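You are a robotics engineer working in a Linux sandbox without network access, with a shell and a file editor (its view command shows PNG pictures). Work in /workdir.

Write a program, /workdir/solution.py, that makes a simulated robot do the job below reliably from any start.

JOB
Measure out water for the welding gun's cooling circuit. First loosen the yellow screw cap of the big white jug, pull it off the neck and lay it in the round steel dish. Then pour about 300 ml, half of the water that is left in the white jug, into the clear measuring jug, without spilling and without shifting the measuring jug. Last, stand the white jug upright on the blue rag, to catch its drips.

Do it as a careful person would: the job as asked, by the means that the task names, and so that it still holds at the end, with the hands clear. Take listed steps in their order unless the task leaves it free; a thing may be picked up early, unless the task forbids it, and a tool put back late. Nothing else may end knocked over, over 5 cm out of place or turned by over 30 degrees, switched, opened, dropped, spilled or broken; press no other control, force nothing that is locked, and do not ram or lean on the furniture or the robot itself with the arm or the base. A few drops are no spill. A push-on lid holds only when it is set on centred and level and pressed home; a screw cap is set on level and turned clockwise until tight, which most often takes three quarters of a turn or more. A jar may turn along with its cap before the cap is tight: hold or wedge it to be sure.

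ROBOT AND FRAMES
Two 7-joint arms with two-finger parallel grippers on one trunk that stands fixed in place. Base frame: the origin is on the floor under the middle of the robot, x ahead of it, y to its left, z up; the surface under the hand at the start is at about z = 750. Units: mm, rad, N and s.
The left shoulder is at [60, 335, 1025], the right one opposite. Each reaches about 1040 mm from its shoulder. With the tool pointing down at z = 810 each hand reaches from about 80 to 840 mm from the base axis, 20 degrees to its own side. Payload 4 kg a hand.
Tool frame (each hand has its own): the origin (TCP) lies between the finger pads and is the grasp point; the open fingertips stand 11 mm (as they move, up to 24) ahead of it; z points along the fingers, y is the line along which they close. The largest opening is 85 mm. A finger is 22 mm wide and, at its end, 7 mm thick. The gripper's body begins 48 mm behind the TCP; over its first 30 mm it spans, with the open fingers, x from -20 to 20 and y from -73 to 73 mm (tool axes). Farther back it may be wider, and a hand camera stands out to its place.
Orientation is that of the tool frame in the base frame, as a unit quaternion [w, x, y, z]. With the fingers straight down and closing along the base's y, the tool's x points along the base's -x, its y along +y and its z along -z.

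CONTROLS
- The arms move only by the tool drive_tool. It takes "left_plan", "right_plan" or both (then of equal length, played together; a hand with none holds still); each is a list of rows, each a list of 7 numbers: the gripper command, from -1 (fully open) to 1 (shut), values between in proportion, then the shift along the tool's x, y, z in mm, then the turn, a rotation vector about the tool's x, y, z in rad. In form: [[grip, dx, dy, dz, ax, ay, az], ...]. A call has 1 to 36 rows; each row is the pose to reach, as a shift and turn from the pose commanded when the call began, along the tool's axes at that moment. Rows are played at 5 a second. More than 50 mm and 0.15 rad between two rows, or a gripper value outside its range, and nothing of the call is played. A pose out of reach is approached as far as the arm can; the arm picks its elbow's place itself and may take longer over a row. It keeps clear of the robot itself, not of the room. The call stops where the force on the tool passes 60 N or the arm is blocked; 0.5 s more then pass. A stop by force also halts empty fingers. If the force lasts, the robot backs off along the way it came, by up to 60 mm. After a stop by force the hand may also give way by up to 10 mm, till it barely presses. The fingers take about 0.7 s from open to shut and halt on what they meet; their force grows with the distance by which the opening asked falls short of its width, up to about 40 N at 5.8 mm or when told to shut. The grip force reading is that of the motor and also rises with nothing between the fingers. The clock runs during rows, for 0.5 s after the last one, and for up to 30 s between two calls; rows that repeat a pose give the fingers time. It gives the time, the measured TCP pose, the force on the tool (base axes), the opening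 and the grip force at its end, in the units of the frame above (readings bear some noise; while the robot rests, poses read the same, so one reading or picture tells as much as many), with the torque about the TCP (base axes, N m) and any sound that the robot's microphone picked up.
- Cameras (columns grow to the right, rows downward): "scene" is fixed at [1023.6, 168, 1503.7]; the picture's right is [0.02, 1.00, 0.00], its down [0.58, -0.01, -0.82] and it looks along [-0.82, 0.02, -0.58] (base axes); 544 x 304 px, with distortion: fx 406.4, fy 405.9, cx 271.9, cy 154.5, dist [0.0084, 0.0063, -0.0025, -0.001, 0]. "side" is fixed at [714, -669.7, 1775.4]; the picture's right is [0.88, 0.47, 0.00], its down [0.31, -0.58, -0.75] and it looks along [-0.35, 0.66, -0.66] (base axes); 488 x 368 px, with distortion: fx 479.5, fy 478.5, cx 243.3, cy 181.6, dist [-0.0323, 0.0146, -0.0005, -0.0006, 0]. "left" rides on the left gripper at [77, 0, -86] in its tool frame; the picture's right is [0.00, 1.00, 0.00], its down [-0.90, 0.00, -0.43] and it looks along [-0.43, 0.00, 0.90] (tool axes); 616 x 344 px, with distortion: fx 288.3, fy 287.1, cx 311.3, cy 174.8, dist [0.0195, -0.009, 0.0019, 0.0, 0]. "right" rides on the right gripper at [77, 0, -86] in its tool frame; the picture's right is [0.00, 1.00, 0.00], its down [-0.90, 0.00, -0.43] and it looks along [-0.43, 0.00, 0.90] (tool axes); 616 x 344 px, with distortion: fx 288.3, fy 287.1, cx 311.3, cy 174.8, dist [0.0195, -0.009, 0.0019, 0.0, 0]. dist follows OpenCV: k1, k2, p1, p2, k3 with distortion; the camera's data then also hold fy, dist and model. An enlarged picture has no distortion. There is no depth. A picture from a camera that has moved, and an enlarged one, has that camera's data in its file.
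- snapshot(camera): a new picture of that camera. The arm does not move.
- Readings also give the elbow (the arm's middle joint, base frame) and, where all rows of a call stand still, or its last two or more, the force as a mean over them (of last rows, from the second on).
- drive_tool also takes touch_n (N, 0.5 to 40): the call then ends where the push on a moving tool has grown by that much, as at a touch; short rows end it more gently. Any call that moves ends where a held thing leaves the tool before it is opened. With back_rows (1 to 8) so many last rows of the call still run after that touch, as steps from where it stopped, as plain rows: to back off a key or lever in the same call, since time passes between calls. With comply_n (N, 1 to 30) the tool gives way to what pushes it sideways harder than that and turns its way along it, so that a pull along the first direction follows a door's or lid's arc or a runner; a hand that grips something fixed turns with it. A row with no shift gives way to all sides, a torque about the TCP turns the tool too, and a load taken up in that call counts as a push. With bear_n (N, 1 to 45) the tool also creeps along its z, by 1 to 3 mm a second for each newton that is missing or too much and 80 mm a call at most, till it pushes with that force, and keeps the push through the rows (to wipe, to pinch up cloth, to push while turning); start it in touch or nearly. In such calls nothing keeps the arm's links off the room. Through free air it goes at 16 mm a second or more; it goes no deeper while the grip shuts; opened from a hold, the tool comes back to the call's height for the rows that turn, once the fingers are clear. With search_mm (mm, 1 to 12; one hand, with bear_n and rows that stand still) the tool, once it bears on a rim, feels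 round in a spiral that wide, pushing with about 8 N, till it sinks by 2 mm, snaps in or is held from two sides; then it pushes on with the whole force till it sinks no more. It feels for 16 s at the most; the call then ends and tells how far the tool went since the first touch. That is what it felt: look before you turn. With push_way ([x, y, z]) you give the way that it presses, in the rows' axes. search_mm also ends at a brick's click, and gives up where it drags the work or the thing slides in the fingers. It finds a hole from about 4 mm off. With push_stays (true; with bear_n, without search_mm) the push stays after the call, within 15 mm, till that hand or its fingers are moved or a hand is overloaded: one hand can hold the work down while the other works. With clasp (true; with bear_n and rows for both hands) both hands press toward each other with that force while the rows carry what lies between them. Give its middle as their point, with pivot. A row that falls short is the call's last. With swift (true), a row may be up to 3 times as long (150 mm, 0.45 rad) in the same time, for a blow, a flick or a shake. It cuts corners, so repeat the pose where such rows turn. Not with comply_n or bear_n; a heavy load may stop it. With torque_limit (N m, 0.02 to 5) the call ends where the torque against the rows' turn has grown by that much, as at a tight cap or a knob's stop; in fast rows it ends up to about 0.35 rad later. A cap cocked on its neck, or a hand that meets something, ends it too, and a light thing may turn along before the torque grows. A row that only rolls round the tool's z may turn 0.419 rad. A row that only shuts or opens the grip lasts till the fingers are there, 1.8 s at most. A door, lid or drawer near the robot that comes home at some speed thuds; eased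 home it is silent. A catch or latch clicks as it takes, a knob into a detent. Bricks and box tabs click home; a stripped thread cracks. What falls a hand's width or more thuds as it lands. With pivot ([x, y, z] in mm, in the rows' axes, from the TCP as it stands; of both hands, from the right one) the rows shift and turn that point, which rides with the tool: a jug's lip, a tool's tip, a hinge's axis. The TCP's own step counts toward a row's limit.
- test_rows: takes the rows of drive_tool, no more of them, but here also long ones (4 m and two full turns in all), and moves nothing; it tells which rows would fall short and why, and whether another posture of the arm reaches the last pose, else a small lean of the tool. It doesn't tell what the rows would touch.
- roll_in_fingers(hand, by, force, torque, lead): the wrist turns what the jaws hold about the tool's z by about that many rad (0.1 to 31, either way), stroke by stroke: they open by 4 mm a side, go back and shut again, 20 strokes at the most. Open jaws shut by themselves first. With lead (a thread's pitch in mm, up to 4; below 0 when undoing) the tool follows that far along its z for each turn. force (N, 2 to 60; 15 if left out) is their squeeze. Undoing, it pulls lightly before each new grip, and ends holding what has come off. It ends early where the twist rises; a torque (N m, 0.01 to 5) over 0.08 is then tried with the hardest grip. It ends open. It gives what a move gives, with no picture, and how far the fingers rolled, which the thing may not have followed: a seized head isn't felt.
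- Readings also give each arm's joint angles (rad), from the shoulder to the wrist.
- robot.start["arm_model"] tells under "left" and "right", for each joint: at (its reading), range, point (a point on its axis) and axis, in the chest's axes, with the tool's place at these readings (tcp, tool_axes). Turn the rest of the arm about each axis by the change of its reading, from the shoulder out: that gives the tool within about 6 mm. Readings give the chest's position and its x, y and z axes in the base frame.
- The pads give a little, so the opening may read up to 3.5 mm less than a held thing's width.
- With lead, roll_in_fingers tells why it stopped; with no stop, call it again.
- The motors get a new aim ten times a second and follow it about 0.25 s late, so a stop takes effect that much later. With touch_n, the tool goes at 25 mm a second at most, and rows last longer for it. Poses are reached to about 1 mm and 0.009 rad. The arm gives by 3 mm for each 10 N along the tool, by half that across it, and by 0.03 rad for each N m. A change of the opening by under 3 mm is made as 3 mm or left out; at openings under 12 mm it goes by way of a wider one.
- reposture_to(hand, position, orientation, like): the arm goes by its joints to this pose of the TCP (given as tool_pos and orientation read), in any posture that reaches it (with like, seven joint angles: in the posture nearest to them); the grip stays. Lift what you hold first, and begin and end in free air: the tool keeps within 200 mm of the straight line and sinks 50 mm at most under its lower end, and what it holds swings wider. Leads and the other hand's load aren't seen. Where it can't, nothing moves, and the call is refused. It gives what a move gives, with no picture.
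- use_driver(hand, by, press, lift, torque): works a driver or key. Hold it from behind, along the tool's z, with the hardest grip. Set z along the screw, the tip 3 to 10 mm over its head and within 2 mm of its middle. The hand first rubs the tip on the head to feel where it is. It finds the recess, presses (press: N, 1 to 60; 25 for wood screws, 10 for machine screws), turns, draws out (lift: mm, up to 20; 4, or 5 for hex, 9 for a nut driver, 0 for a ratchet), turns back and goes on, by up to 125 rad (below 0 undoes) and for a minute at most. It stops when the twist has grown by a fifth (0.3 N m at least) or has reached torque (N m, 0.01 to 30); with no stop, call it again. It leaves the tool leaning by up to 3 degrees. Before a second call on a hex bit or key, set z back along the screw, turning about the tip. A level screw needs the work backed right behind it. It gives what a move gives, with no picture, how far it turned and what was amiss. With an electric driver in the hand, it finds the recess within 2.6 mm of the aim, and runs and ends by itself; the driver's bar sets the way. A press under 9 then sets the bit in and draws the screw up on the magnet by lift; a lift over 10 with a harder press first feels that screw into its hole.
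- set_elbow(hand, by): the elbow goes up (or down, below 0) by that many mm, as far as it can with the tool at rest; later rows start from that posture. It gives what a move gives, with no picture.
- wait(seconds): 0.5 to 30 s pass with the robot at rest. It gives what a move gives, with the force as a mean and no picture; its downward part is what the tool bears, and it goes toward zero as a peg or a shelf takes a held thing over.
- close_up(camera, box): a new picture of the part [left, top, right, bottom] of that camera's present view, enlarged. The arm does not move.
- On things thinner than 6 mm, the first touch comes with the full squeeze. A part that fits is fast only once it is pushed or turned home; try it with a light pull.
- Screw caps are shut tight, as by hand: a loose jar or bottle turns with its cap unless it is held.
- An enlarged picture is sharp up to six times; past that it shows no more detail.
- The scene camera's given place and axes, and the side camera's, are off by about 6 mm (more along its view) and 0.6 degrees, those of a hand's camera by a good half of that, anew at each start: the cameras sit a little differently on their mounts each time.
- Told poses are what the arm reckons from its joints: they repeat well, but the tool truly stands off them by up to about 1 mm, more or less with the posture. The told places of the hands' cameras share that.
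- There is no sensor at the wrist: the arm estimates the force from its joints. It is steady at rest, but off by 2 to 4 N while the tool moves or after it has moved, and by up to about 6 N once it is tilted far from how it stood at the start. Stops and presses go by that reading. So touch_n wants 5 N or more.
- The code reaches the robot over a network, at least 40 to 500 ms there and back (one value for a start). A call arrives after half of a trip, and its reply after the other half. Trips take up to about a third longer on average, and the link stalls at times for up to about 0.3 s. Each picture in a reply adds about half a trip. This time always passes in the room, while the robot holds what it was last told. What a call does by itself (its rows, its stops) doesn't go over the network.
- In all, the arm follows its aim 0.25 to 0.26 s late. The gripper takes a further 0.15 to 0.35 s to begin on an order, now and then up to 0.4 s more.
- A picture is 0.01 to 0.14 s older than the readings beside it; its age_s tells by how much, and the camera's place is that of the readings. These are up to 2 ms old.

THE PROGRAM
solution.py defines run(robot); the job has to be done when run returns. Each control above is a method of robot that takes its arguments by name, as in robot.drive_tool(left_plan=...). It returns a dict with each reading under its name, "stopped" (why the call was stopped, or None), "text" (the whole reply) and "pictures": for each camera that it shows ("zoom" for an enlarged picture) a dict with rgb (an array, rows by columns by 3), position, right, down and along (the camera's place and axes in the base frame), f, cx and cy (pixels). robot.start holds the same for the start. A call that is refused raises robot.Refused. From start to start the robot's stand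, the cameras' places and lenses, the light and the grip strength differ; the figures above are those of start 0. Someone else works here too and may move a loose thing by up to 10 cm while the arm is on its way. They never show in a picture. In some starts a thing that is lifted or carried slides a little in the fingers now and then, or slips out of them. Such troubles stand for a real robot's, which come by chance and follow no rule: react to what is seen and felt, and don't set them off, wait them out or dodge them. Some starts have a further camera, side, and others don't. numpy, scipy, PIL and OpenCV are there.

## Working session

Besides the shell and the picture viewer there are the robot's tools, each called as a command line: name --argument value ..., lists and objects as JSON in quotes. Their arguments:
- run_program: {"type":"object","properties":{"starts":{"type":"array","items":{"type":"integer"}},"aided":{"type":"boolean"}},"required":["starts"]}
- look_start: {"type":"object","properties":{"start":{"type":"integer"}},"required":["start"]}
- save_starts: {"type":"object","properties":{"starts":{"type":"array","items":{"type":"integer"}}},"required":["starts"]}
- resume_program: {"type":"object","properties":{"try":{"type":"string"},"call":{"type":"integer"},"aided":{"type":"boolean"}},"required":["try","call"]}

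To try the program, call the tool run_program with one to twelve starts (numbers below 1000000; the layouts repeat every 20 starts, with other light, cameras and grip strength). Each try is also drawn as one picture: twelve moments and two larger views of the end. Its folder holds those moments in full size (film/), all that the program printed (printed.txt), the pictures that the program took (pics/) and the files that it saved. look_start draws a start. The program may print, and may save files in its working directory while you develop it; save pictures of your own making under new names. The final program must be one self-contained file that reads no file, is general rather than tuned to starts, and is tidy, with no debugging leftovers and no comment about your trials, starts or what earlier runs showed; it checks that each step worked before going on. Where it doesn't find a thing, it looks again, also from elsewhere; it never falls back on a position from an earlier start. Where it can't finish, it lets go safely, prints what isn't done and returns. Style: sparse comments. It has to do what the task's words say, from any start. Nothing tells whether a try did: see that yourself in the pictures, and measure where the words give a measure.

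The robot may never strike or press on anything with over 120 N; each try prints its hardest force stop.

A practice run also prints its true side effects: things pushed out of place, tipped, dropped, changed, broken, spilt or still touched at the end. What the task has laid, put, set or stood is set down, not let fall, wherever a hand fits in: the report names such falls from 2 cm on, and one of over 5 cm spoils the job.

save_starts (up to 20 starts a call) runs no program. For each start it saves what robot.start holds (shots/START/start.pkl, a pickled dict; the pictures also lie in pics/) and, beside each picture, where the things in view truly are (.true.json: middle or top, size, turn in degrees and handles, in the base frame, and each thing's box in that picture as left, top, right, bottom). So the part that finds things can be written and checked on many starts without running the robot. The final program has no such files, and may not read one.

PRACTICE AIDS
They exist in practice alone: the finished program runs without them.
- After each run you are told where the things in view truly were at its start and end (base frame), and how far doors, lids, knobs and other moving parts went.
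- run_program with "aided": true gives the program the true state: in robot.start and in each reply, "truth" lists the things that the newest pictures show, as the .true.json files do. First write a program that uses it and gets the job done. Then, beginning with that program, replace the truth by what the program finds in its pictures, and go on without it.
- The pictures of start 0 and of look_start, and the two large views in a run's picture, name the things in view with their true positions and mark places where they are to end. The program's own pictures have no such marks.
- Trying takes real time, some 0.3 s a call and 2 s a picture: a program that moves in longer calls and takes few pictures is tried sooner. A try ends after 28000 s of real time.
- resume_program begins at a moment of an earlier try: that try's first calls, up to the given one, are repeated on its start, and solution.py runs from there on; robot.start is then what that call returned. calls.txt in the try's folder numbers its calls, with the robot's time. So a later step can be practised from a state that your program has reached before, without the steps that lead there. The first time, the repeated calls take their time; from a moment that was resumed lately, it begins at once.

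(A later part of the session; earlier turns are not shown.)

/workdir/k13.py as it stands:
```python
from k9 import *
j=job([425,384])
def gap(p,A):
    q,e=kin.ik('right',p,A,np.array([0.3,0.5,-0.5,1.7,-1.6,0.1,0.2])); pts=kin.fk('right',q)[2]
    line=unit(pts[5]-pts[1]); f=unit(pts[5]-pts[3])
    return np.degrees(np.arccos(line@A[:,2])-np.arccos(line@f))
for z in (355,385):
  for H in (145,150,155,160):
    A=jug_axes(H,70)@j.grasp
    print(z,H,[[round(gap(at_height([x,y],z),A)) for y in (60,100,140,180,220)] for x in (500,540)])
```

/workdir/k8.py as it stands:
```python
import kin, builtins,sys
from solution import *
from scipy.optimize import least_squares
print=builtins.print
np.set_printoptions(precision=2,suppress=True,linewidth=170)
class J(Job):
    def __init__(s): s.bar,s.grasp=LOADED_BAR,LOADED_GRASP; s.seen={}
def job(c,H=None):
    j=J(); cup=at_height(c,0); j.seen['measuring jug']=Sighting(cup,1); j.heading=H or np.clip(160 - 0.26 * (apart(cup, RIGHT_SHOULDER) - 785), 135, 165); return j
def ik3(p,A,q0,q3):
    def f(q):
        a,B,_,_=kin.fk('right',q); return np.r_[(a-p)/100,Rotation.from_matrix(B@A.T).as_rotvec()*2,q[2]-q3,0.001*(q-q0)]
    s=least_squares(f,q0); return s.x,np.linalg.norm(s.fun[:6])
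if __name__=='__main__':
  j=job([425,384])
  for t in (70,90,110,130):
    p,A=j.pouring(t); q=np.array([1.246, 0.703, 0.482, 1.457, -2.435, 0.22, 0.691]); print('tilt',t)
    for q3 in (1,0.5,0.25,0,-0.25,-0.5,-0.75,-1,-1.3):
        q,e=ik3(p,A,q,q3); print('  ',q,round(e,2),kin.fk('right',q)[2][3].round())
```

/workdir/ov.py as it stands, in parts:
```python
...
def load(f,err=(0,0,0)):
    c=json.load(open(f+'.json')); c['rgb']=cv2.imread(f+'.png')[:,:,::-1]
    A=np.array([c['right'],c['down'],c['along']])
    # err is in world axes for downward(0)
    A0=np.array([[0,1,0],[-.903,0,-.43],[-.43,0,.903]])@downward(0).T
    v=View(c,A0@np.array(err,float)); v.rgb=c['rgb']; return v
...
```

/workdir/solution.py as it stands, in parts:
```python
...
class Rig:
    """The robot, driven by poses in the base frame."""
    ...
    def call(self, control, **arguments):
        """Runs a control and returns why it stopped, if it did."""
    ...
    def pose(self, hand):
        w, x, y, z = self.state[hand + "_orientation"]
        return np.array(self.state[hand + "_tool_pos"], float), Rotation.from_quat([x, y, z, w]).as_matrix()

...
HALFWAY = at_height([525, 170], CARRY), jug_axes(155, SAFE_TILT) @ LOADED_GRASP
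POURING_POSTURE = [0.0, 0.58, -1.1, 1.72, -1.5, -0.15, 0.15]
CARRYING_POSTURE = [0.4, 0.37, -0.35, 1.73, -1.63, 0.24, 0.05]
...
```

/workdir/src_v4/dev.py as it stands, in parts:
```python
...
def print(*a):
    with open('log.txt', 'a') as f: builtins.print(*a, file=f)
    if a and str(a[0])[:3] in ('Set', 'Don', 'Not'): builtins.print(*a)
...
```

View /workdir/v/a.png

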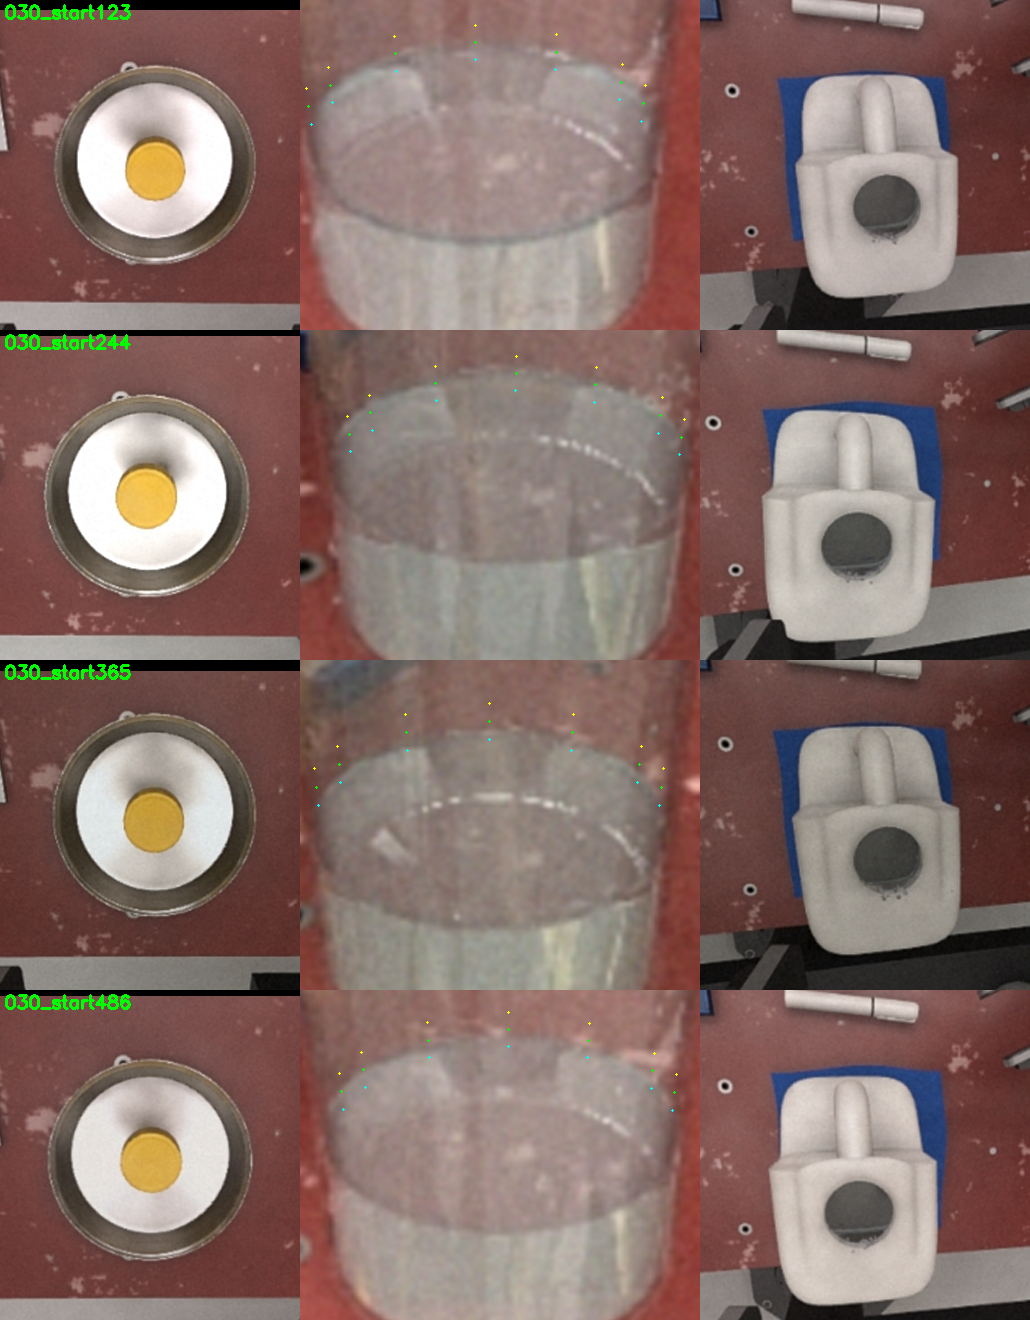

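run_program --starts '[1007,2028,3049,4070,5091,6112,7133,8154]'

```text
start 1007: the program ran to its end; ended at 224 s after 125 calls; force stops 0; side effects: none; picture: runs/031_start1007/film.png
truly, at the start (base frame, mm): deionised water jug middle [450.0, 100.0, 884.0], turned -90.0 degrees; measuring jug middle [445.0, 380.0, 822.0], turned 0.0 degrees; shop rag middle [413.0, -142.0, 753.0], its own corners [[316.0, -48.0, 753.0], [317.0, -233.0, 753.0], [503.0, -233.0, 755.0], [503.0, -48.0, 753.0]], 100% lying open; lid middle [450.0, 100.0, 1010.0], turned -90.0 degrees; marker pen middle [568.0, -140.0, 759.0], turned -95.0 degrees; worn electrode cap middle [630.0, -125.0, 761.0], turned -90.0 degrees; worn electrode cap middle [630.0, -35.0, 761.0], turned -90.0 degrees; worn electrode cap middle [650.0, -80.0, 761.0], turned -90.0 degrees; reinforcing bracket middle [610.0, 42.0, 775.0], turned -83.0 degrees
truly, at the end (base frame, mm): deionised water jug middle [409.0, -135.0, 888.0], turned -1.0 degrees; measuring jug middle [445.0, 380.0, 822.0], turned 0.0 degrees; shop rag middle [413.0, -142.0, 753.0], its own corners [[316.0, -48.0, 753.0], [317.0, -233.0, 753.0], [503.0, -233.0, 755.0], [502.0, -48.0, 753.0]], 100% lying open; marker pen middle [568.0, -140.0, 759.0], turned -95.0 degrees; worn electrode cap middle [630.0, -125.0, 761.0], turned -90.0 degrees; worn electrode cap middle [630.0, -35.0, 761.0], turned -90.0 degrees; clamp switch middle [441.0, -530.0, 839.0], turned to 0.0 degrees (shut 0.0, open 60.0); blue reset button middle [355.0, -530.0, 834.0], slid to -0.0 (shut 0.0, open 4.0); reinforcing bracket middle [610.0, 42.0, 775.0], turned -83.0 degrees; weld switch middle [441.0, -605.0, 839.0],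 turned to 0.0 degrees (shut 0.0, open 60.0); zero count button middle [355.0, -605.0, 834.0], slid to -0.0 (shut 0.0, open 4.0); reinforcing bracket middle [606.0, 114.0, 775.0], turned -88.0 degrees; program dial middle [441.0, -680.0, 839.0], turned to 0.0 degrees (shut 0.0, open 90.0)
truly, parts that move: clamp switch turns from 0 (shut) to 60 (open) degrees: 0 at the start, 0 to 0 on the way, 0 at the end; blue reset button slides from 0 (shut) to 4 (open) mm: -0 at the start, -0 to -0 on the way, -0 at the end; yellow toggle lever turns from 0 (shut) to 60 (open) degrees: -0.1 at the start, -0.1 to -0.1 on the way, -0.1 at the end; green cooling water valve turns from 0 (shut) to 90 (open) degrees: 0 at the start, 0 to 0 on the way, 0 at the end; blue air valve turns from 0 (shut) to 90 (open) degrees: 0 at the start, 0 to 0 on the way, 0 at the end; weld switch turns from 0 (shut) to 60 (open) degrees: 0 at the start, 0 to 0 on the way, 0 at the end; zero count button slides from 0 (shut) to 4 (open) mm: -0 at the start, -0 to -0 on the way, -0 at the end; program dial turns from 0 (shut) to 90 (open) degrees: 0 at the start, 0 to 0 on the way, 0 at the end
Done, with about 298 ml in the measuring jug.

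start 2028: the program ran to its end; ended at 271 s after 165 calls; force stops 0; side effects: water jug tipped; water jug is still touched; picture: runs/031_start2028/film.png
truly, at the start (base frame, mm): deionised water jug middle [400.0, 100.0, 884.0], turned -90.0 degrees; measuring jug middle [395.0, 380.0, 822.0], turned 0.0 degrees; shop rag middle [363.0, -142.0, 753.0], its own corners [[266.0, -48.0, 753.0], [267.0, -233.0, 753.0], [453.0, -233.0, 755.0], [453.0, -48.0, 753.0]], 100% lying open; lid middle [400.0, 100.0, 1010.0], turned -90.0 degrees; marker pen middle [518.0, -140.0, 759.0], turned -95.0 degrees; worn electrode cap middle [580.0, -35.0, 761.0], turned -90.0 degrees; worn electrode cap middle [580.0, -125.0, 761.0], turned -90.0 degrees; reinforcing bracket middle [560.0, 42.0, 775.0], turned -83.0 degrees; worn electrode cap middle [600.0, -80.0, 761.0], turned -90.0 degrees; reinforcing bracket middle [556.0, 114.0, 775.0], turned -88.0 degrees; blue bracket tray middle [560.0, 150.0, 759.0], turned -90.0 degrees; yellow toggle lever middle [876.0, 16.0, 993.0], turned to -0.1 degrees (shut 0.0, open 60.0)
truly, at the end (base frame, mm): deionised water jug middle [541.0, 169.0, 1049.0], turned -17.0 degrees; measuring jug middle [395.0, 380.0, 822.0], turned 0.0 degrees; shop rag middle [363.0, -142.0, 753.0], its own corners [[266.0, -48.0, 753.0], [267.0, -233.0, 753.0], [453.0, -233.0, 755.0], [453.0, -48.0, 753.0]], 100% lying open; lid middle [370.0, 578.0, 775.0], turned -92.0 degrees; parts dish middle [370.0, 580.0, 771.0], turned -90.0 degrees; blue air valve middle [415.0, 805.0, 832.0], turned to 0.0 degrees (shut 0.0, open 90.0); wire brush middle [525.0, 470.0, 770.0], turned -86.0 degrees; reinforcing bracket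 middle [560.0, 186.0, 775.0], turned -96.0 degrees; reinforcing bracket middle [556.0, 114.0, 775.0], turned -88.0 degrees; reinforcing bracket middle [556.0, 258.0, 775.0], turned -86.0 degrees; blue bracket tray middle [560.0, 150.0, 759.0], turned -90.0 degrees; reinforcing bracket middle [560.0, 42.0, 775.0], turned -83.0 degrees; yellow toggle lever middle [876.0, 16.0, 993.0], turned to -0.1 degrees (shut 0.0, open 60.0); worn electrode cap middle [580.0, -35.0, 761.0], turned -90.0 degrees
truly, parts that move: yellow toggle lever turns from 0 (shut) to 60 (open) degrees: -0.1 at the start, -0.1 to -0.1 on the way, -0.1 at the end; clamp switch turns from 0 (shut) to 60 (open) degrees: 0 at the start, 0 to 0 on the way, 0 at the end; blue reset button slides from 0 (shut) to 4 (open) mm: -0 at the start, -0 to -0 on the way, -0 at the end; blue air valve turns from 0 (shut) to 90 (open) degrees: 0 at the start, 0 to 0 on the way, 0 at the end
Setback: the white jug has slid too far in the fingers
Setback: the right arm could not change its posture
Setback: the right arm could not change its posture
Setback: the right arm could not change its posture
Setback: the right arm could not change its posture
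Setback: the right arm could not change its posture
Setback: the right arm could not change its posture
Setback: the right arm could not change its posture
Setback: the right arm could not change its posture
Setback: the right arm could not change its posture
Not done: pouring the water, standing the white jug on the rag

start 3049: the program ran to its end; ended at 234 s after 128 calls; force stops 0; side effects: none; picture: runs/031_start3049/film.png
truly, at the start (base frame, mm): deionised water jug middle [450.0, 150.0, 884.0], turned -90.0 degrees; measuring jug middle [445.0, 430.0, 822.0], turned 0.0 degrees; shop rag middle [413.0, -92.0, 753.0], its own corners [[316.0, 2.0, 753.0], [317.0, -183.0, 753.0], [503.0, -183.0, 755.0], [503.0, 2.0, 753.0]], 100% lying open; lid middle [450.0, 150.0, 1010.0], turned -90.0 degrees
truly, at the end (base frame, mm): deionised water jug middle [410.0, -90.0, 888.0], turned 1.0 degrees; measuring jug middle [445.0, 430.0, 822.0], turned 0.0 degrees; shop rag middle [411.0, -92.0, 753.0], its own corners [[314.0, 2.0, 753.0], [315.0, -183.0, 753.0], [501.0, -183.0, 755.0], [501.0, 2.0, 753.0]], 100% lying open; marker pen middle [568.0, -90.0, 759.0], turned -95.0 degrees; worn electrode cap middle [650.0, -30.0, 761.0], turned -90.0 degrees; worn electrode cap middle [630.0, 15.0, 761.0], turned -90.0 degrees; clamp switch middle [441.0, -480.0, 839.0], turned to 0.0 degrees (shut 0.0, open 60.0); blue reset button middle [355.0, -480.0, 834.0], slid to -0.0 (shut 0.0, open 4.0); reinforcing bracket middle [610.0, 92.0, 775.0], turned -83.0 degrees; weld switch middle [441.0, -555.0, 839.0], turned to 0.0 degrees (shut 0.0, open 60.0); zero count button middle [355.0, -555.0, 834.0], slid to -0.0 (shut 0.0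, open 4.0); reinforcing bracket middle [606.0, 164.0, 775.0], turned -88.0 degrees; program dial middle [441.0, -630.0, 839.0], turned to 0.0 degrees (shut 0.0, open 90.0)
truly, parts that move: clamp switch turns from 0 (shut) to 60 (open) degrees: 0 at the start, 0 to 0 on the way, 0 at the end; blue reset button slides from 0 (shut) to 4 (open) mm: -0 at the start, -0 to -0 on the way, -0 at the end; yellow toggle lever turns from 0 (shut) to 60 (open) degrees: -0.1 at the start, -0.1 to -0.1 on the way, -0.1 at the end; green cooling water valve turns from 0 (shut) to 90 (open) degrees: 0 at the start, 0 to 0 on the way, 0 at the end; blue air valve turns from 0 (shut) to 90 (open) degrees: 0 at the start, 0 to 0 on the way, 0 at the end; weld switch turns from 0 (shut) to 60 (open) degrees: 0 at the start, 0 to 0 on the way, 0 at the end; zero count button slides from 0 (shut) to 4 (open) mm: -0 at the start, -0 to -0 on the way, -0 at the end; program dial turns from 0 (shut) to 90 (open) degrees: 0 at the start, 0 to 0 on the way, 0 at the end
Done, with about 280 ml in the measuring jug.

start 4070: the program ran to its end; ended at 233 s after 131 calls; force stops 0; side effects: none; picture: runs/031_start4070/film.png
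truly, at the start (base frame, mm): deionised water jug middle [450.0, 100.0, 884.0], turned -90.0 degrees; measuring jug middle [445.0, 380.0, 822.0], turned 0.0 degrees; shop rag middle [413.0, -142.0, 753.0], its own corners [[316.0, -48.0, 753.0], [317.0, -233.0, 753.0], [503.0, -233.0, 755.0], [503.0, -48.0, 753.0]], 100% lying open; lid middle [450.0, 100.0, 1010.0], turned -90.0 degrees
truly, at the end (base frame, mm): deionised water jug middle [412.0, -136.0, 888.0], turned -2.0 degrees; measuring jug middle [445.0, 380.0, 822.0], turned 0.0 degrees; shop rag middle [412.0, -142.0, 753.0], its own corners [[316.0, -48.0, 753.0], [317.0, -233.0, 753.0], [503.0, -233.0, 755.0], [502.0, -48.0, 753.0]], 100% lying open; marker pen middle [568.0, -140.0, 759.0], turned -95.0 degrees; worn electrode cap middle [630.0, -125.0, 761.0], turned -90.0 degrees; worn electrode cap middle [650.0, -80.0, 761.0], turned -90.0 degrees; clamp switch middle [441.0, -530.0, 839.0], turned to 0.0 degrees (shut 0.0, open 60.0); worn electrode cap middle [630.0, -35.0, 761.0], turned -90.0 degrees; blue reset button middle [355.0, -530.0, 834.0], slid to -0.0 (shut 0.0, open 4.0); reinforcing bracket middle [610.0, 42.0, 775.0], turned -83.0 degrees; weld switch middle [441.0, -605.0, 839.0], turned to 0.0 degrees (shut 0.0, open 60.0); zero count button middle [355.0, -605.0, 834.0], slid to -0.0 (shut 0.0, open 4.0); reinforcing bracket middle [606.0, 114.0, 775.0], turned -88.0 degrees; program dial middle [441.0, -680.0, 839.0], turned to 0.0 degrees (shut 0.0, open 90.0)
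truly, parts that move: clamp switch turns from 0 (shut) to 60 (open) degrees: 0 at the start, 0 to 0 on the way, 0 at the end; blue reset button slides from 0 (shut) to 4 (open) mm: -0 at the start, -0 to -0 on the way, -0 at the end; yellow toggle lever turns from 0 (shut) to 60 (open) degrees: -0.1 at the start, -0.1 to -0.1 on the way, -0.1 at the end; green cooling water valve turns from 0 (shut) to 90 (open) degrees: 0 at the start, 0 to 0 on the way, 0 at the end; blue air valve turns from 0 (shut) to 90 (open) degrees: 0 at the start, 0 to 0 on the way, 0 at the end; weld switch turns from 0 (shut) to 60 (open) degrees: 0 at the start, 0 to 0 on the way, 0 at the end; zero count button slides from 0 (shut) to 4 (open) mm: -0 at the start, -0 to -0 on the way, -0 at the end; program dial turns from 0 (shut) to 90 (open) degrees: 0 at the start, 0 to 0 on the way, 0 at the end
Done, with about 296 ml in the measuring jug.

start 5091: the program ran to its end; ended at 264 s after 186 calls; force stops 0; side effects: none; picture: runs/031_start5091/film.png
truly, at the start (base frame, mm): deionised water jug middle [400.0, 100.0, 884.0], turned -90.0 degrees; measuring jug middle [395.0, 380.0, 822.0], turned 0.0 degrees; shop rag middle [363.0, -142.0, 753.0], its own corners [[266.0, -48.0, 753.0], [267.0, -233.0, 753.0], [453.0, -233.0, 755.0], [453.0, -48.0, 753.0]], 100% lying open; lid middle [400.0, 100.0, 1010.0], turned -90.0 degrees; wire brush middle [525.0, 470.0, 770.0], turned -86.0 degrees; reinforcing bracket middle [556.0, 258.0, 775.0], turned -86.0 degrees; parts dish middle [370.0, 580.0, 771.0], turned -90.0 degrees
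truly, at the end (base frame, mm): deionised water jug middle [360.0, -126.0, 888.0], turned -3.0 degrees; measuring jug middle [395.0, 380.0, 822.0], turned 0.0 degrees; shop rag middle [363.0, -142.0, 753.0], its own corners [[266.0, -48.0, 753.0], [267.0, -233.0, 753.0], [453.0, -233.0, 755.0], [453.0, -48.0, 753.0]], 100% lying open; marker pen middle [518.0, -140.0, 759.0], turned -95.0 degrees; worn electrode cap middle [580.0, -125.0, 761.0], turned -90.0 degrees; worn electrode cap middle [600.0, -80.0, 761.0], turned -90.0 degrees; worn electrode cap middle [580.0, -35.0, 761.0], turned -90.0 degrees; clamp switch middle [391.0, -530.0, 839.0], turned to 0.0 degrees (shut 0.0, open 60.0); blue reset button middle [305.0, -530.0, 834.0], slid to -0.0 (shut 0.0, open 4.0); reinforcing bracket middle [560.0, 42.0, 775.0], turned -83.0 degrees; weld switch middle [391.0, -605.0, 839.0], turned to 0.0 degrees (shut 0.0, open 60.0); zero count button middle [305.0, -605.0, 834.0], slid to -0.0 (shut 0.0, open 4.0); reinforcing bracket middle [556.0, 114.0, 775.0], turned -88.0 degrees; program dial middle [391.0, -680.0, 839.0], turned to 0.0 degrees (shut 0.0, open 90.0)
truly, parts that move: clamp switch turns from 0 (shut) to 60 (open) degrees: 0 at the start, 0 to 0 on the way, 0 at the end; blue reset button slides from 0 (shut) to 4 (open) mm: -0 at the start, -0 to -0 on the way, -0 at the end; yellow toggle lever turns from 0 (shut) to 60 (open) degrees: -0.1 at the start, -0.1 to -0.1 on the way, -0.1 at the end; green cooling water valve turns from 0 (shut) to 90 (open) degrees: 0 at the start, 0 to 0 on the way, 0 at the end; blue air valve turns from 0 (shut) to 90 (open) degrees: 0 at the start, 0 to 0 on the way, 0 at the end; weld switch turns from 0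 (shut) to 60 (open) degrees: 0 at the start, 0 to 0 on the way, 0 at the end; zero count button slides from 0 (shut) to 4 (open) mm: -0 at the start, -0 to -0 on the way, -0 at the end; program dial turns from 0 (shut) to 90 (open) degrees: 0 at the start, 0 to 0 on the way, 0 at the end
Done, with about 289 ml in the measuring jug.

start 6112: the program ran to its end; ended at 231 s after 127 calls; force stops 0; side effects: none; picture: runs/031_start6112/film.png
truly, at the start (base frame, mm): deionised water jug middle [450.0, 100.0, 884.0], turned -90.0 degrees; measuring jug middle [445.0, 380.0, 822.0], turned 0.0 degrees; shop rag middle [413.0, -142.0, 753.0], its own corners [[316.0, -48.0, 753.0], [317.0, -233.0, 753.0], [503.0, -233.0, 755.0], [503.0, -48.0, 753.0]], 100% lying open; lid middle [450.0, 100.0, 1010.0], turned -90.0 degrees
truly, at the end (base frame, mm): deionised water jug middle [407.0, -131.0, 888.0], turned -1.0 degrees; measuring jug middle [445.0, 380.0, 822.0], turned 0.0 degrees; shop rag middle [413.0, -142.0, 753.0], its own corners [[316.0, -48.0, 753.0], [317.0, -233.0, 753.0], [503.0, -233.0, 755.0], [503.0, -48.0, 753.0]], 100% lying open; marker pen middle [568.0, -140.0, 759.0], turned -95.0 degrees; worn electrode cap middle [630.0, -125.0, 761.0], turned -90.0 degrees; worn electrode cap middle [650.0, -80.0, 761.0], turned -90.0 degrees; worn electrode cap middle [630.0, -35.0, 761.0], turned -90.0 degrees; clamp switch middle [441.0, -530.0, 839.0], turned to 0.0 degrees (shut 0.0, open 60.0); blue reset button middle [355.0, -530.0, 834.0], slid to -0.0 (shut 0.0, open 4.0); reinforcing bracket middle [610.0, 42.0, 775.0], turned -83.0 degrees; weld switch middle [441.0, -605.0, 839.0], turned to 0.0 degrees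 (shut 0.0, open 60.0); zero count button middle [355.0, -605.0, 834.0], slid to -0.0 (shut 0.0, open 4.0); reinforcing bracket middle [606.0, 114.0, 775.0], turned -88.0 degrees; program dial middle [441.0, -680.0, 839.0], turned to 0.0 degrees (shut 0.0, open 90.0)
truly, parts that move: clamp switch turns from 0 (shut) to 60 (open) degrees: 0 at the start, 0 to 0 on the way, 0 at the end; blue reset button slides from 0 (shut) to 4 (open) mm: -0 at the start, -0 to -0 on the way, -0 at the end; yellow toggle lever turns from 0 (shut) to 60 (open) degrees: -0.1 at the start, -0.1 to -0.1 on the way, -0.1 at the end; green cooling water valve turns from 0 (shut) to 90 (open) degrees: 0 at the start, 0 to 0 on the way, 0 at the end; blue air valve turns from 0 (shut) to 90 (open) degrees: 0 at the start, 0 to 0 on the way, 0 at the end; weld switch turns from 0 (shut) to 60 (open) degrees: 0 at the start, 0 to 0 on the way, 0 at the end; zero count button slides from 0 (shut) to 4 (open) mm: -0 at the start, -0 to -0 on the way, -0 at the end; program dial turns from 0 (shut) to 90 (open) degrees: 0 at the start, 0 to 0 on the way, 0 at the end
Done, with about 274 ml in the measuring jug.

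start 7133: the program ran to its end; ended at 272 s after 120 calls; force stops 0; side effects: none; picture: runs/031_start7133/film.png
truly, at the start (base frame, mm): deionised water jug middle [400.0, 100.0, 884.0], turned -90.0 degrees; measuring jug middle [395.0, 380.0, 822.0], turned 0.0 degrees; shop rag middle [363.0, -142.0, 753.0], its own corners [[266.0, -48.0, 753.0], [267.0, -233.0, 753.0], [453.0, -233.0, 755.0], [453.0, -48.0, 753.0]], 100% lying open; lid middle [400.0, 100.0, 1010.0], turned -90.0 degrees; reinforcing bracket middle [560.0, 42.0, 775.0], turned -83.0 degrees; marker pen middle [518.0, -140.0, 759.0], turned -95.0 degrees; worn electrode cap middle [580.0, -35.0, 761.0], turned -90.0 degrees; worn electrode cap middle [600.0, -80.0, 761.0], turned -90.0 degrees; worn electrode cap middle [580.0, -125.0, 761.0], turned -90.0 degrees; reinforcing bracket middle [556.0, 114.0, 775.0], turned -88.0 degrees
truly, at the end (base frame, mm): deionised water jug middle [363.0, -149.0, 888.0], turned 2.0 degrees; measuring jug middle [395.0, 380.0, 822.0], turned 0.0 degrees; shop rag middle [360.0, -142.0, 753.0], its own corners [[264.0, -47.0, 753.0], [265.0, -233.0, 753.0], [451.0, -233.0, 755.0], [450.0, -47.0, 753.0]], 100% lying open; marker pen middle [518.0, -140.0, 759.0], turned -95.0 degrees; worn electrode cap middle [580.0, -125.0, 761.0], turned -90.0 degrees; worn electrode cap middle [600.0, -80.0, 761.0], turned -90.0 degrees; worn electrode cap middle [580.0, -35.0, 761.0], turned -90.0 degrees; clamp switch middle [391.0, -530.0, 839.0], turned to 0.0 degrees (shut 0.0, open 60.0); blue reset button middle [305.0, -530.0, 834.0], slid to -0.0 (shut 0.0, open 4.0); reinforcing bracket middle [560.0, 42.0, 775.0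], turned -83.0 degrees; weld switch middle [391.0, -605.0, 839.0], turned to 0.0 degrees (shut 0.0, open 60.0); zero count button middle [305.0, -605.0, 834.0], slid to -0.0 (shut 0.0, open 4.0); reinforcing bracket middle [556.0, 114.0, 775.0], turned -88.0 degrees; program dial middle [391.0, -680.0, 839.0], turned to 0.0 degrees (shut 0.0, open 90.0)
truly, parts that move: clamp switch turns from 0 (shut) to 60 (open) degrees: 0 at the start, 0 to 0 on the way, 0 at the end; blue reset button slides from 0 (shut) to 4 (open) mm: -0 at the start, -0 to -0 on the way, -0 at the end; green cooling water valve turns from 0 (shut) to 90 (open) degrees: 0 at the start, 0 to 0 on the way, 0 at the end; blue air valve turns from 0 (shut) to 90 (open) degrees: 0 at the start, 0 to 0 on the way, 0 at the end; yellow toggle lever turns from 0 (shut) to 60 (open) degrees: -0.1 at the start, -0.1 to -0.1 on the way, -0.1 at the end; weld switch turns from 0 (shut) to 60 (open) degrees: 0 at the start, 0 to 0 on the way, 0 at the end; zero count button slides from 0 (shut) to 4 (open) mm: -0 at the start, -0 to -0 on the way, -0 at the end; program dial turns from 0 (shut) to 90 (open) degrees: 0 at the start, 0 to 0 on the way, 0 at the end
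Done, with about 295 ml in the measuring jug.

start 8154: the program ran to its end; ended at 233 s after 127 calls; force stops 0; side effects: none; picture: runs/031_start8154/film.png
truly, at the start (base frame, mm): deionised water jug middle [450.0, 100.0, 884.0], turned -90.0 degrees; measuring jug middle [445.0, 380.0, 822.0], turned 0.0 degrees; shop rag middle [413.0, -142.0, 753.0], its own corners [[316.0, -48.0, 753.0], [317.0, -233.0, 753.0], [503.0, -233.0, 755.0], [503.0, -48.0, 753.0]], 100% lying open; lid middle [450.0, 100.0, 1010.0], turned -90.0 degrees; marker pen middle [568.0, -140.0, 759.0], turned -95.0 degrees; reinforcing bracket middle [610.0, 42.0, 775.0], turned -83.0 degrees; worn electrode cap middle [630.0, -35.0, 761.0], turned -90.0 degrees
truly, at the end (base frame, mm): deionised water jug middle [404.0, -120.0, 888.0], turned -4.0 degrees; measuring jug middle [445.0, 380.0, 822.0], turned 0.0 degrees; shop rag middle [413.0, -142.0, 753.0], its own corners [[316.0, -48.0, 753.0], [317.0, -233.0, 753.0], [503.0, -234.0, 755.0], [503.0, -48.0, 753.0]], 100% lying open; marker pen middle [568.0, -140.0, 759.0], turned -95.0 degrees; worn electrode cap middle [630.0, -125.0, 761.0], turned -90.0 degrees; worn electrode cap middle [650.0, -80.0, 761.0], turned -90.0 degrees; worn electrode cap middle [630.0, -35.0, 761.0], turned -90.0 degrees; clamp switch middle [441.0, -530.0, 839.0], turned to 0.0 degrees (shut 0.0, open 60.0); blue reset button middle [355.0, -530.0, 834.0], slid to -0.0 (shut 0.0, open 4.0); reinforcing bracket middle [610.0, 42.0, 775.0], turned -83.0 degrees; weld switch middle [441.0, -605.0, 839.0], turned to 0.0 degrees (shut 0.0, open 60.0); zero count button middle [355.0, -605.0, 834.0], slid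 to -0.0 (shut 0.0, open 4.0); reinforcing bracket middle [606.0, 114.0, 775.0], turned -88.0 degrees; program dial middle [441.0, -680.0, 839.0], turned to 0.0 degrees (shut 0.0, open 90.0)
truly, parts that move: green cooling water valve turns from 0 (shut) to 90 (open) degrees: 0 at the start, 0 to 0 on the way, 0 at the end; blue air valve turns from 0 (shut) to 90 (open) degrees: 0 at the start, 0 to 0 on the way, 0 at the end; clamp switch turns from 0 (shut) to 60 (open) degrees: 0 at the start, 0 to 0 on the way, 0 at the end; blue reset button slides from 0 (shut) to 4 (open) mm: -0 at the start, -0 to -0 on the way, -0 at the end; weld switch turns from 0 (shut) to 60 (open) degrees: 0 at the start, 0 to 0 on the way, 0 at the end; zero count button slides from 0 (shut) to 4 (open) mm: -0 at the start, -0 to -0 on the way, -0 at the end; program dial turns from 0 (shut) to 90 (open) degrees: 0 at the start, 0 to 0 on the way, 0 at the end
Done, with about 268 ml in the measuring jug.
```

```bash
cd /workdir; sed -n '58,100p' runs/031_start2028/calls.txt | cut -c1-260; ls runs/031_start2028
```

```text
58 161.5 s wait
59 162.6 s wait
60 163.8 s wait
61 164.9 s wait
62 166.5 s drive_tool
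63 171.5 s drive_tool
64 171.6 s snapshot
65 177.0 s drive_tool
66 178.6 s drive_tool
67 179.6 s drive_tool
68 180.3 s drive_tool
69 181.5 s wait
70 182.7 s wait
71 183.8 s wait
72 185.0 s wait
73 185.7 s drive_tool
74 186.5 s drive_tool
75 187.7 s wait
76 188.9 s wait
77 190.0 s wait
78 191.2 s wait
79 192.8 s drive_tool
80 197.8 s drive_tool
81 197.9 s snapshot
82 203.3 s drive_tool
83 205.0 s drive_tool
84 206.7 s drive_tool
85 207.5 s drive_tool
86 208.7 s wait
87 209.8 s wait
88 211.0 s wait
89 212.2 s wait
90 212.9 s drive_tool
91 213.8 s drive_tool
92 215.0 s wait
93 216.2 s wait
94 217.3 s wait
95 218.5 s wait
96 220.1 s drive_tool
97 225.1 s drive_tool
98 225.1 s snapshot
99 230.5 s drive_tool
100 232.3 s drive_tool
calls.txt
film
film.png
pics
printed.txt
solution.py
```

View /workdir/runs/031_start2028/film.png

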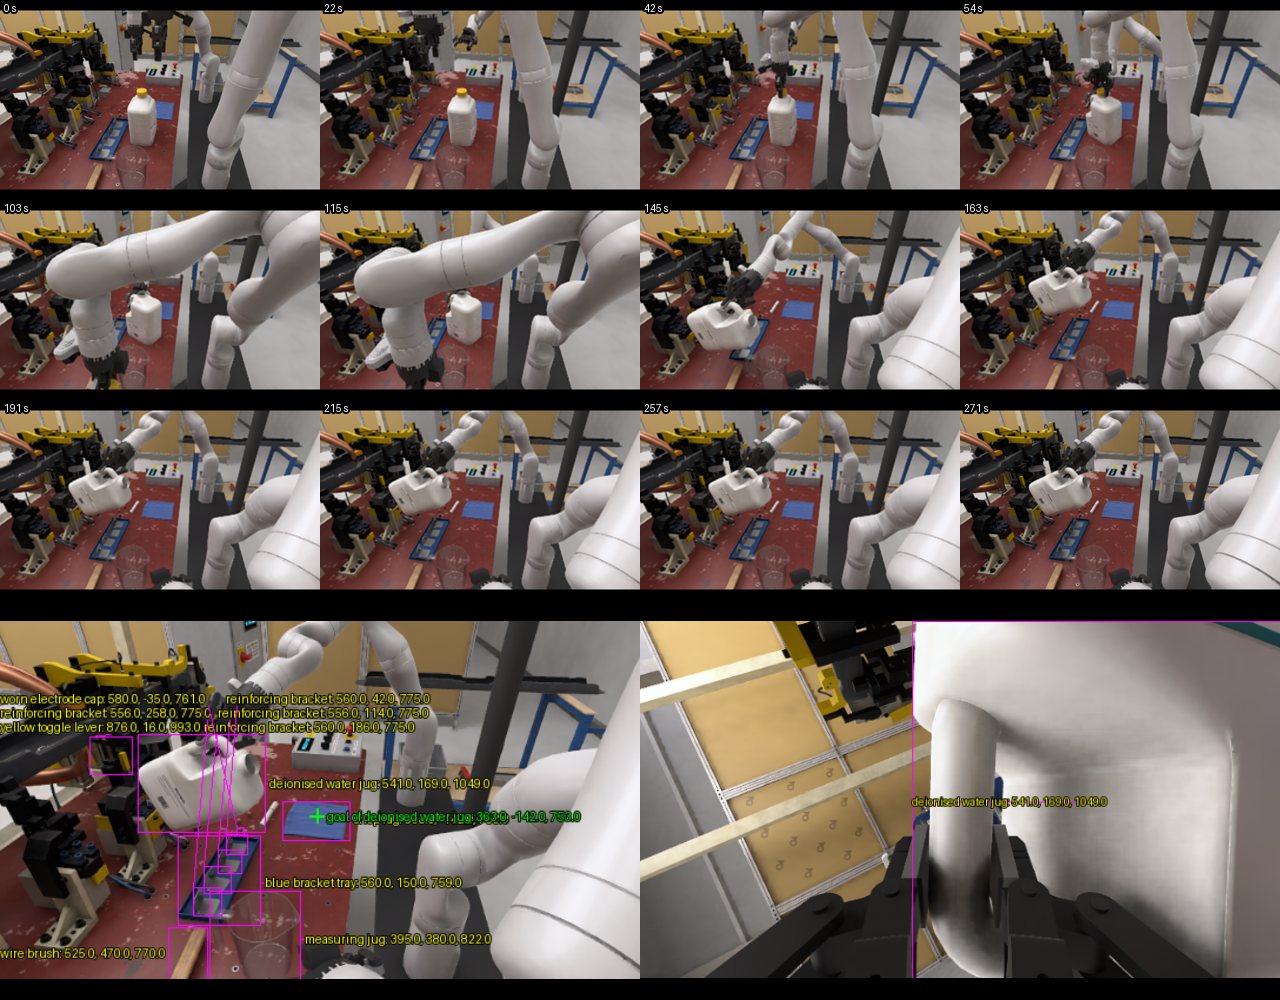

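```bash
cd /workdir; sed -n '40,58p' runs/031_start2028/calls.txt | tr '\n' ';'; cat > src/x3.py <<'E'
def run(robot):
    rig = Rig(robot); rig.grips['right'] = 1.0
    s = robot.start
    print(s['right_joint angles'], s['right_tool_pos'], s['right_grip_width'], s['right_grip_force'], s['right_wrist_force'], s['right_ft_torque'], s['right_elbow'])
    def go(tag, pose, like):
        x, y, z, w = Rotation.from_matrix(pose[1]).as_quat().tolist()
        r = rig.call("reposture_to", hand='right', position=pose[0].tolist(), orientation=[w, x, y, z], **({'like': like} if like else {}))
        print(tag, r, rig.state['right_joint angles'], rig.state['right_tool_pos'])
        return r
    go('pour', HALFWAY, POURING_POSTURE)
    go('carry', HALFWAY, CARRYING_POSTURE)
    go('here', rig.pose('right'), list(s['right_joint angles']))
    go('here none', rig.pose('right'), None)
    go('up', (HALFWAY[0] + 30 * Z, HALFWAY[1]), CARRYING_POSTURE)
    go('down', (HALFWAY[0] - 20 * Z, HALFWAY[1]), CARRYING_POSTURE)
    go('side', (HALFWAY[0] - 40 * Y, HALFWAY[1]), CARRYING_POSTURE)
E
cat final_v1.py src/x3.py > solution.py
```

```text
40 118.9 s drive_tool;41 119.0 s snapshot;42 124.4 s drive_tool;43 126.0 s drive_tool;44 129.5 s drive_tool;45 136.5 s drive_tool;46 137.3 s reposture_to;47 140.1 s reposture_to;48 140.1 s snapshot;49 141.3 s drive_tool;50 145.3 s drive_tool;51 149.3 s drive_tool;52 151.3 s drive_tool;53 151.4 s snapshot;54 153.8 s drive_tool;55 153.9 s snapshot;56 155.4 s drive_tool;57 160.3 s drive_tool;58 161.5 s wait;
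```

resume_program --try "031_start2028" --call 57 --aided true

```text
start 2028: the program ran to its end; ended at 168 s after 12 calls; force stops 0; side effects: water jug tipped; water jug is still touched; picture: runs/032_start2028/film.png
truly, at the start (base frame, mm): deionised water jug middle [400.0, 100.0, 884.0], turned -90.0 degrees; measuring jug middle [395.0, 380.0, 822.0], turned 0.0 degrees; shop rag middle [363.0, -142.0, 753.0], its own corners [[266.0, -48.0, 753.0], [267.0, -233.0, 753.0], [453.0, -233.0, 755.0], [453.0, -48.0, 753.0]], 100% lying open; lid middle [400.0, 100.0, 1010.0], turned -90.0 degrees; marker pen middle [518.0, -140.0, 759.0], turned -95.0 degrees; worn electrode cap middle [580.0, -35.0, 761.0], turned -90.0 degrees; worn electrode cap middle [580.0, -125.0, 761.0], turned -90.0 degrees; reinforcing bracket middle [560.0, 42.0, 775.0], turned -83.0 degrees; worn electrode cap middle [600.0, -80.0, 761.0], turned -90.0 degrees; reinforcing bracket middle [556.0, 114.0, 775.0], turned -88.0 degrees; blue bracket tray middle [560.0, 150.0, 759.0], turned -90.0 degrees; yellow toggle lever middle [876.0, 16.0, 993.0], turned to -0.1 degrees (shut 0.0, open 60.0)
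truly, at the end (base frame, mm): deionised water jug middle [542.0, 170.0, 1051.0], turned -18.0 degrees; measuring jug middle [395.0, 380.0, 822.0], turned 0.0 degrees; shop rag middle [363.0, -142.0, 753.0], its own corners [[266.0, -48.0, 753.0], [267.0, -233.0, 753.0], [453.0, -233.0, 755.0], [453.0, -48.0, 753.0]], 100% lying open; lid middle [370.0, 578.0, 775.0], turned -92.0 degrees; parts dish middle [370.0, 580.0, 771.0], turned -90.0 degrees; blue air valve middle [415.0, 805.0, 832.0], turned to 0.0 degrees (shut 0.0, open 90.0); wire brush middle [525.0, 470.0, 770.0], turned -86.0 degrees; reinforcing bracket middle [560.0, 186.0, 775.0], turned -96.0 degrees; reinforcing bracket middle [556.0, 114.0, 775.0], turned -88.0 degrees; reinforcing bracket middle [556.0, 258.0, 775.0], turned -86.0 degrees; green cooling water valve middle [510.0, 805.0, 832.0], turned to 0.0 degrees (shut 0.0, open 90.0); blue bracket tray middle [560.0, 150.0, 759.0], turned -90.0 degrees; reinforcing bracket middle [560.0, 42.0, 775.0], turned -83.0 degrees; yellow toggle lever middle [876.0, 16.0, 993.0], turned to -0.1 degrees (shut 0.0, open 60.0); worn electrode cap middle [580.0, -35.0, 761.0], turned -90.0 degrees
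truly, parts that move: yellow toggle lever turns from 0 (shut) to 60 (open) degrees: -0.1 at the start, -0.1 to -0.1 on the way, -0.1 at the end; clamp switch turns from 0 (shut) to 60 (open) degrees: 0 at the start, 0 to 0 on the way, 0 at the end; blue reset button slides from 0 (shut) to 4 (open) mm: -0 at the start, -0 to -0 on the way, -0 at the end; green cooling water valve turns from 0 (shut) to 90 (open) degrees: 0 at the start, 0 to 0 on the way, 0 at the end; blue air valve turns from 0 (shut) to 90 (open) degrees: 0 at the start, 0 to 0 on the way, 0 at the end
[0.061, 0.487, -0.874, 1.721, 0.775, -0.009, -2.229] [524.8, 170.4, 1136.2] 24.8 31.5 [2.7, -2.2, -10.1] [0.12, 0.46, 0.59] [253.0, -326.1, 1399.0]
pour refused: it found no way there; nothing moved [0.061, 0.487, -0.874, 1.721, 0.773, -0.009, -2.227] [524.7, 170.5, 1136.2]
carry refused: it found no way there; nothing moved [0.061, 0.487, -0.874, 1.721, 0.773, -0.009, -2.227] [524.7, 170.5, 1136.2]
here None [0.061, 0.487, -0.876, 1.717, 0.773, -0.007, -2.227] [524.8, 170.9, 1136.6]
here none None [0.061, 0.487, -0.876, 1.717, 0.773, -0.007, -2.227] [524.8, 170.9, 1136.6]
up refused: it found no way there; nothing moved [0.061, 0.487, -0.876, 1.717, 0.773, -0.007, -2.227] [524.8, 170.9, 1136.6]
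down refused: it found no way there; nothing moved [0.061, 0.487, -0.876, 1.717, 0.773, -0.007, -2.227] [524.8, 170.9, 1136.6]
side refused: it found no way there; nothing moved [0.061, 0.487, -0.876, 1.717, 0.773, -0.007, -2.227] [524.8, 170.9, 1136.6]
```

```bash
cd /workdir; cat kin.py; echo ------; cat k9.py; echo -----; cat k15.py; python3 - <<'E'
import pickle,glob
s=pickle.load(open(sorted(glob.glob('/workdir/shots/*/start.pkl'))[0],'rb'))
m=s['arm_model']['right']
for k,v in m.items(): print(k,v)
E
```

```text
import numpy as np, pickle
from scipy.spatial.transform import Rotation as Rot
from scipy.optimize import least_squares
from lib0 import *
S=pickle.load(open('/workdir/shots/0/start.pkl','rb'))
C=np.array([0,0,1024.8])
def fk(h,q):
    m=S['arm_model'][h]; R=np.eye(3); t=np.zeros(3); pts=[]; ax=[]
    for a,p,w,qi in zip(m['at'],m['point'],m['axis'],q):
        p=np.array(p); w=np.array(w)/np.linalg.norm(w)
        pts.append(R@p+t+C); ax.append(R@w)
        Ri=Rot.from_rotvec(w*(qi-a)).as_matrix()
        t=t+R@(p-Ri@p); R=R@Ri
    return R@np.array(m['tcp'])+t+C, R@np.array(m['tool_axes']).T, np.array(pts), np.array(ax)
def ik(h,p,R,q0,w=0.02):
    rg=np.array(S['arm_model'][h]['range']); q0=np.clip(q0,rg[:,0]+1e-3,rg[:,1]-1e-3)
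    def f(q):
        a,B,_,_=fk(h,q)
        return np.r_[(a-p)/100,Rot.from_matrix(B@R.T).as_rotvec()*2,w*(q-q0)]
    s=least_squares(f,q0,bounds=(rg[:,0],rg[:,1]))
    return s.x,np.linalg.norm(s.fun[:6])
if __name__=='__main__':
    np.set_printoptions(precision=2,suppress=True,linewidth=150)
    for h in('left','right'):
        p,R,pts,ax=fk(h,np.zeros(7)); print(h,p,R,pts,ax,sep='\n')
    for pitch in (0,20,35):
      for sg in (1,-1):
       for pd in (1,-1):
        print('pitch',pitch,'camera','up' if sg>0 else 'down','pour toward x',pd)
        a=np.radians(pitch); R0=axes([0,np.cos(a),-np.sin(a)],[sg,0,0])
        best=None
        for q7 in(-2,0,2):
            q,e=ik('right',np.array([450,30,921]),R0,np.array([0,0.6,0,1.9,1.2,1.4,q7]))
            if best is None or e<best[1]-1e-3: best=(q,e)
        q,e=best; print('  grasp',q,round(e,3),fk('right',q)[2][3])
        for th in (0,30,60,90,115):
            T=Rot.from_rotvec([0,pd*np.radians(th),0]).as_matrix()
            lip=np.array([445,400,1100-th*1.3]); p=lip+T@np.array([-pd*19,-70,-97])
            q,e=ik('right',p,T@R0,q); print('  ',th,q,round(e,3),fk('right',q)[2][[3,5]].ravel())
------
from k8 import *
def go(q,a,b,n=14):
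    w=Rotation.from_matrix(b[1]@a[1].T).as_rotvec()
    for k in np.linspace(0,1,n+1)[1:]:
        q,e=kin.ik('right',a[0]+k*(b[0]-a[0]),Rotation.from_rotvec(k*w).as_matrix()@a[1],q)
    return q,e
def show(n,q,e=0): print('  ',n,q,round(e,2),kin.fk('right',q)[2][3].round())
def lower(q,pose,by):
    z=kin.fk('right',q)[2][3][2]
    while kin.fk('right',q)[2][3][2]>z-by and q[2]>-2.5: q,_=ik3(*pose,q,q[2]-0.05)
    return q
if __name__=='__main__':
 for jug,cup in (([450,100],[425,384]),([450,150],[425,434]),([400,100],[375,384])):
  for by in (0,60,120):
    j=job(cup); print(jug,cup,round(j.heading),by)
    rest=(RIGHT_REST, jug_axes(150) @ BAR_GRASP)
    q,e=kin.ik('right',*rest,np.array([-0.5, 0.5, 0, 1.8, -1.1, 1.6, -0.8]))
    g=j.holding(at_height(jug,0),jug_axes(150)); q,e=go(q,rest,g); 
    if not by: show('grasp',q,e)
    up=(at_height(g[0],CARRY),g[1]); q,e=go(q,g,up); ti=(up[0],jug_axes(j.heading,70)@j.grasp); q,e=go(q,up,ti); 
    q=lower(q,ti,by); show('tilted',q,e)
    p=j.pouring(70,20); q,e=go(q,ti,p,25); show('over',q,e)
    for t in (90,110,130):
        p2=j.pouring(t); q,e=go(q,p,p2,10); p=p2; show(t,q,e)
-----
from k9 import *
exec(open('k13.py').read().split('for z in')[0])
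j=job([425,384])
for W in (([500,20],385,160),([480,20],365,165),([460,40],355,170),([500,60],355,165),([520,0],385,155)):
    W1=at_height(W[0],W[1]),jug_axes(W[2],70)@LOADED_GRASP
    print(W,'gap',[round(gap(HALFWAY[0]+k*(W1[0]-HALFWAY[0]),jug_axes(155+k*(W[2]-155),70)@LOADED_GRASP)) for k in (0,.25,.5,.75,1)])
    for q in ([0.04,0.5,-0.9,1.72,-1.18,-0.01,-0.26],[-0.08,0.63,-1.19,1.72,-1.48,-0.21,0.16],[-0.15,0.75,-1.4,1.72,-1.45,-0.35,0.2],[0.04,0.5,-0.9,1.72,-0.8,-0.01,-0.6]):
        q,e=go(np.array(q),HALFWAY,W1,25); a=q
        g=j.holding(at_height([413,-142],385-160),jug_axes(170))
        q,e=go(q,W1,g,25); p2=(at_height(g[0],160),g[1]); q,e=go(q,g,p2); print('   ',a,q,kin.fk('right',q)[2][3].round())
at [0.73618, 0.28344, -0.02286, 1.25629, 0.00628, 1.60099, 2.38552]
range [[-3.05433, 3.05433], [-2.19911, 2.19911], [-3.05433, 3.05433], [0.03491, 2.53073], [-3.05433, 3.05433], [-2.04204, 2.04204], [-3.05433, 3.05433]]
point [[60.0, -330.0, -128.4], [63.6, -334.0, 0.0], [111.5, -299.2, 202.0], [150.7, -255.1, 404.0], [297.6, -107.3, 410.6], [374.4, -34.4, 413.9], [374.4, -34.1, 246.4]]
axis [[0.0, 0.0, 1.0], [-0.6714, 0.7411, 0.0], [-0.2072, -0.1877, -0.9601], [-0.6875, 0.7261, 0.0064], [-0.7259, -0.6871, -0.0312], [-0.6874, 0.7263, 0.0002], [-0.0007, -0.0008, 1.0]]
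slides [False, False, False, False, False, False, False]
tcp [374.5, -34.0, 104.4]
tool_axes [[-1.0, -0.0019, -0.0007], [-0.0019, 1.0, 0.0008], [0.0007, 0.0008, -1.0]]
```

```bash
cd /workdir; cat k8.py; cat k13.py; cat > src/x3.py <<'E'
np.set_printoptions(precision=2, suppress=True)
def run(robot):
    rig = Rig(robot); rig.grips['right'] = 1.0
    s = robot.start
    def go(tag, pose, like):
        x, y, z, w = Rotation.from_matrix(pose[1]).as_quat().tolist()
        t = rig.state['clock']
        r = rig.call("reposture_to", hand='right', position=pose[0].tolist(), orientation=[w, x, y, z], **({'like': [float(a) for a in like]} if like is not None else {}))
        print(tag, r, np.array(rig.state['right_joint angles']), '%.1f' % (rig.state['clock'] - t))
        return r
    q = lambda: np.array(rig.state['right_joint angles'])
    for i in range(8):
        go('step', HALFWAY, q() + [0, 0, 0, 0, -0.4, 0, 0.4])
    go('pour', HALFWAY, POURING_POSTURE)
    go('carry', HALFWAY, CARRYING_POSTURE)
E
cat final_v1.py src/x3.py > solution.py
```

```text
import kin, builtins,sys
from solution import *
from scipy.optimize import least_squares
print=builtins.print
np.set_printoptions(precision=2,suppress=True,linewidth=170)
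class J(Job):
    def __init__(s): s.bar,s.grasp=LOADED_BAR,LOADED_GRASP; s.seen={}
def job(c,H=None):
    j=J(); cup=at_height(c,0); j.seen['measuring jug']=Sighting(cup,1); j.heading=H or np.clip(160 - 0.26 * (apart(cup, RIGHT_SHOULDER) - 785), 135, 165); return j
def ik3(p,A,q0,q3):
    def f(q):
        a,B,_,_=kin.fk('right',q); return np.r_[(a-p)/100,Rotation.from_matrix(B@A.T).as_rotvec()*2,q[2]-q3,0.001*(q-q0)]
    s=least_squares(f,q0); return s.x,np.linalg.norm(s.fun[:6])
if __name__=='__main__':
  j=job([425,384])
  for t in (70,90,110,130):
    p,A=j.pouring(t); q=np.array([1.246, 0.703, 0.482, 1.457, -2.435, 0.22, 0.691]); print('tilt',t)
    for q3 in (1,0.5,0.25,0,-0.25,-0.5,-0.75,-1,-1.3):
        q,e=ik3(p,A,q,q3); print('  ',q,round(e,2),kin.fk('right',q)[2][3].round())
from k9 import *
j=job([425,384])
def gap(p,A):
    q,e=kin.ik('right',p,A,np.array([0.3,0.5,-0.5,1.7,-1.6,0.1,0.2])); pts=kin.fk('right',q)[2]
    line=unit(pts[5]-pts[1]); f=unit(pts[5]-pts[3])
    return np.degrees(np.arccos(line@A[:,2])-np.arccos(line@f))
for z in (355,385):
  for H in (145,150,155,160):
    A=jug_axes(H,70)@j.grasp
    print(z,H,[[round(gap(at_height([x,y],z),A)) for y in (60,100,140,180,220)] for x in (500,540)])
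```

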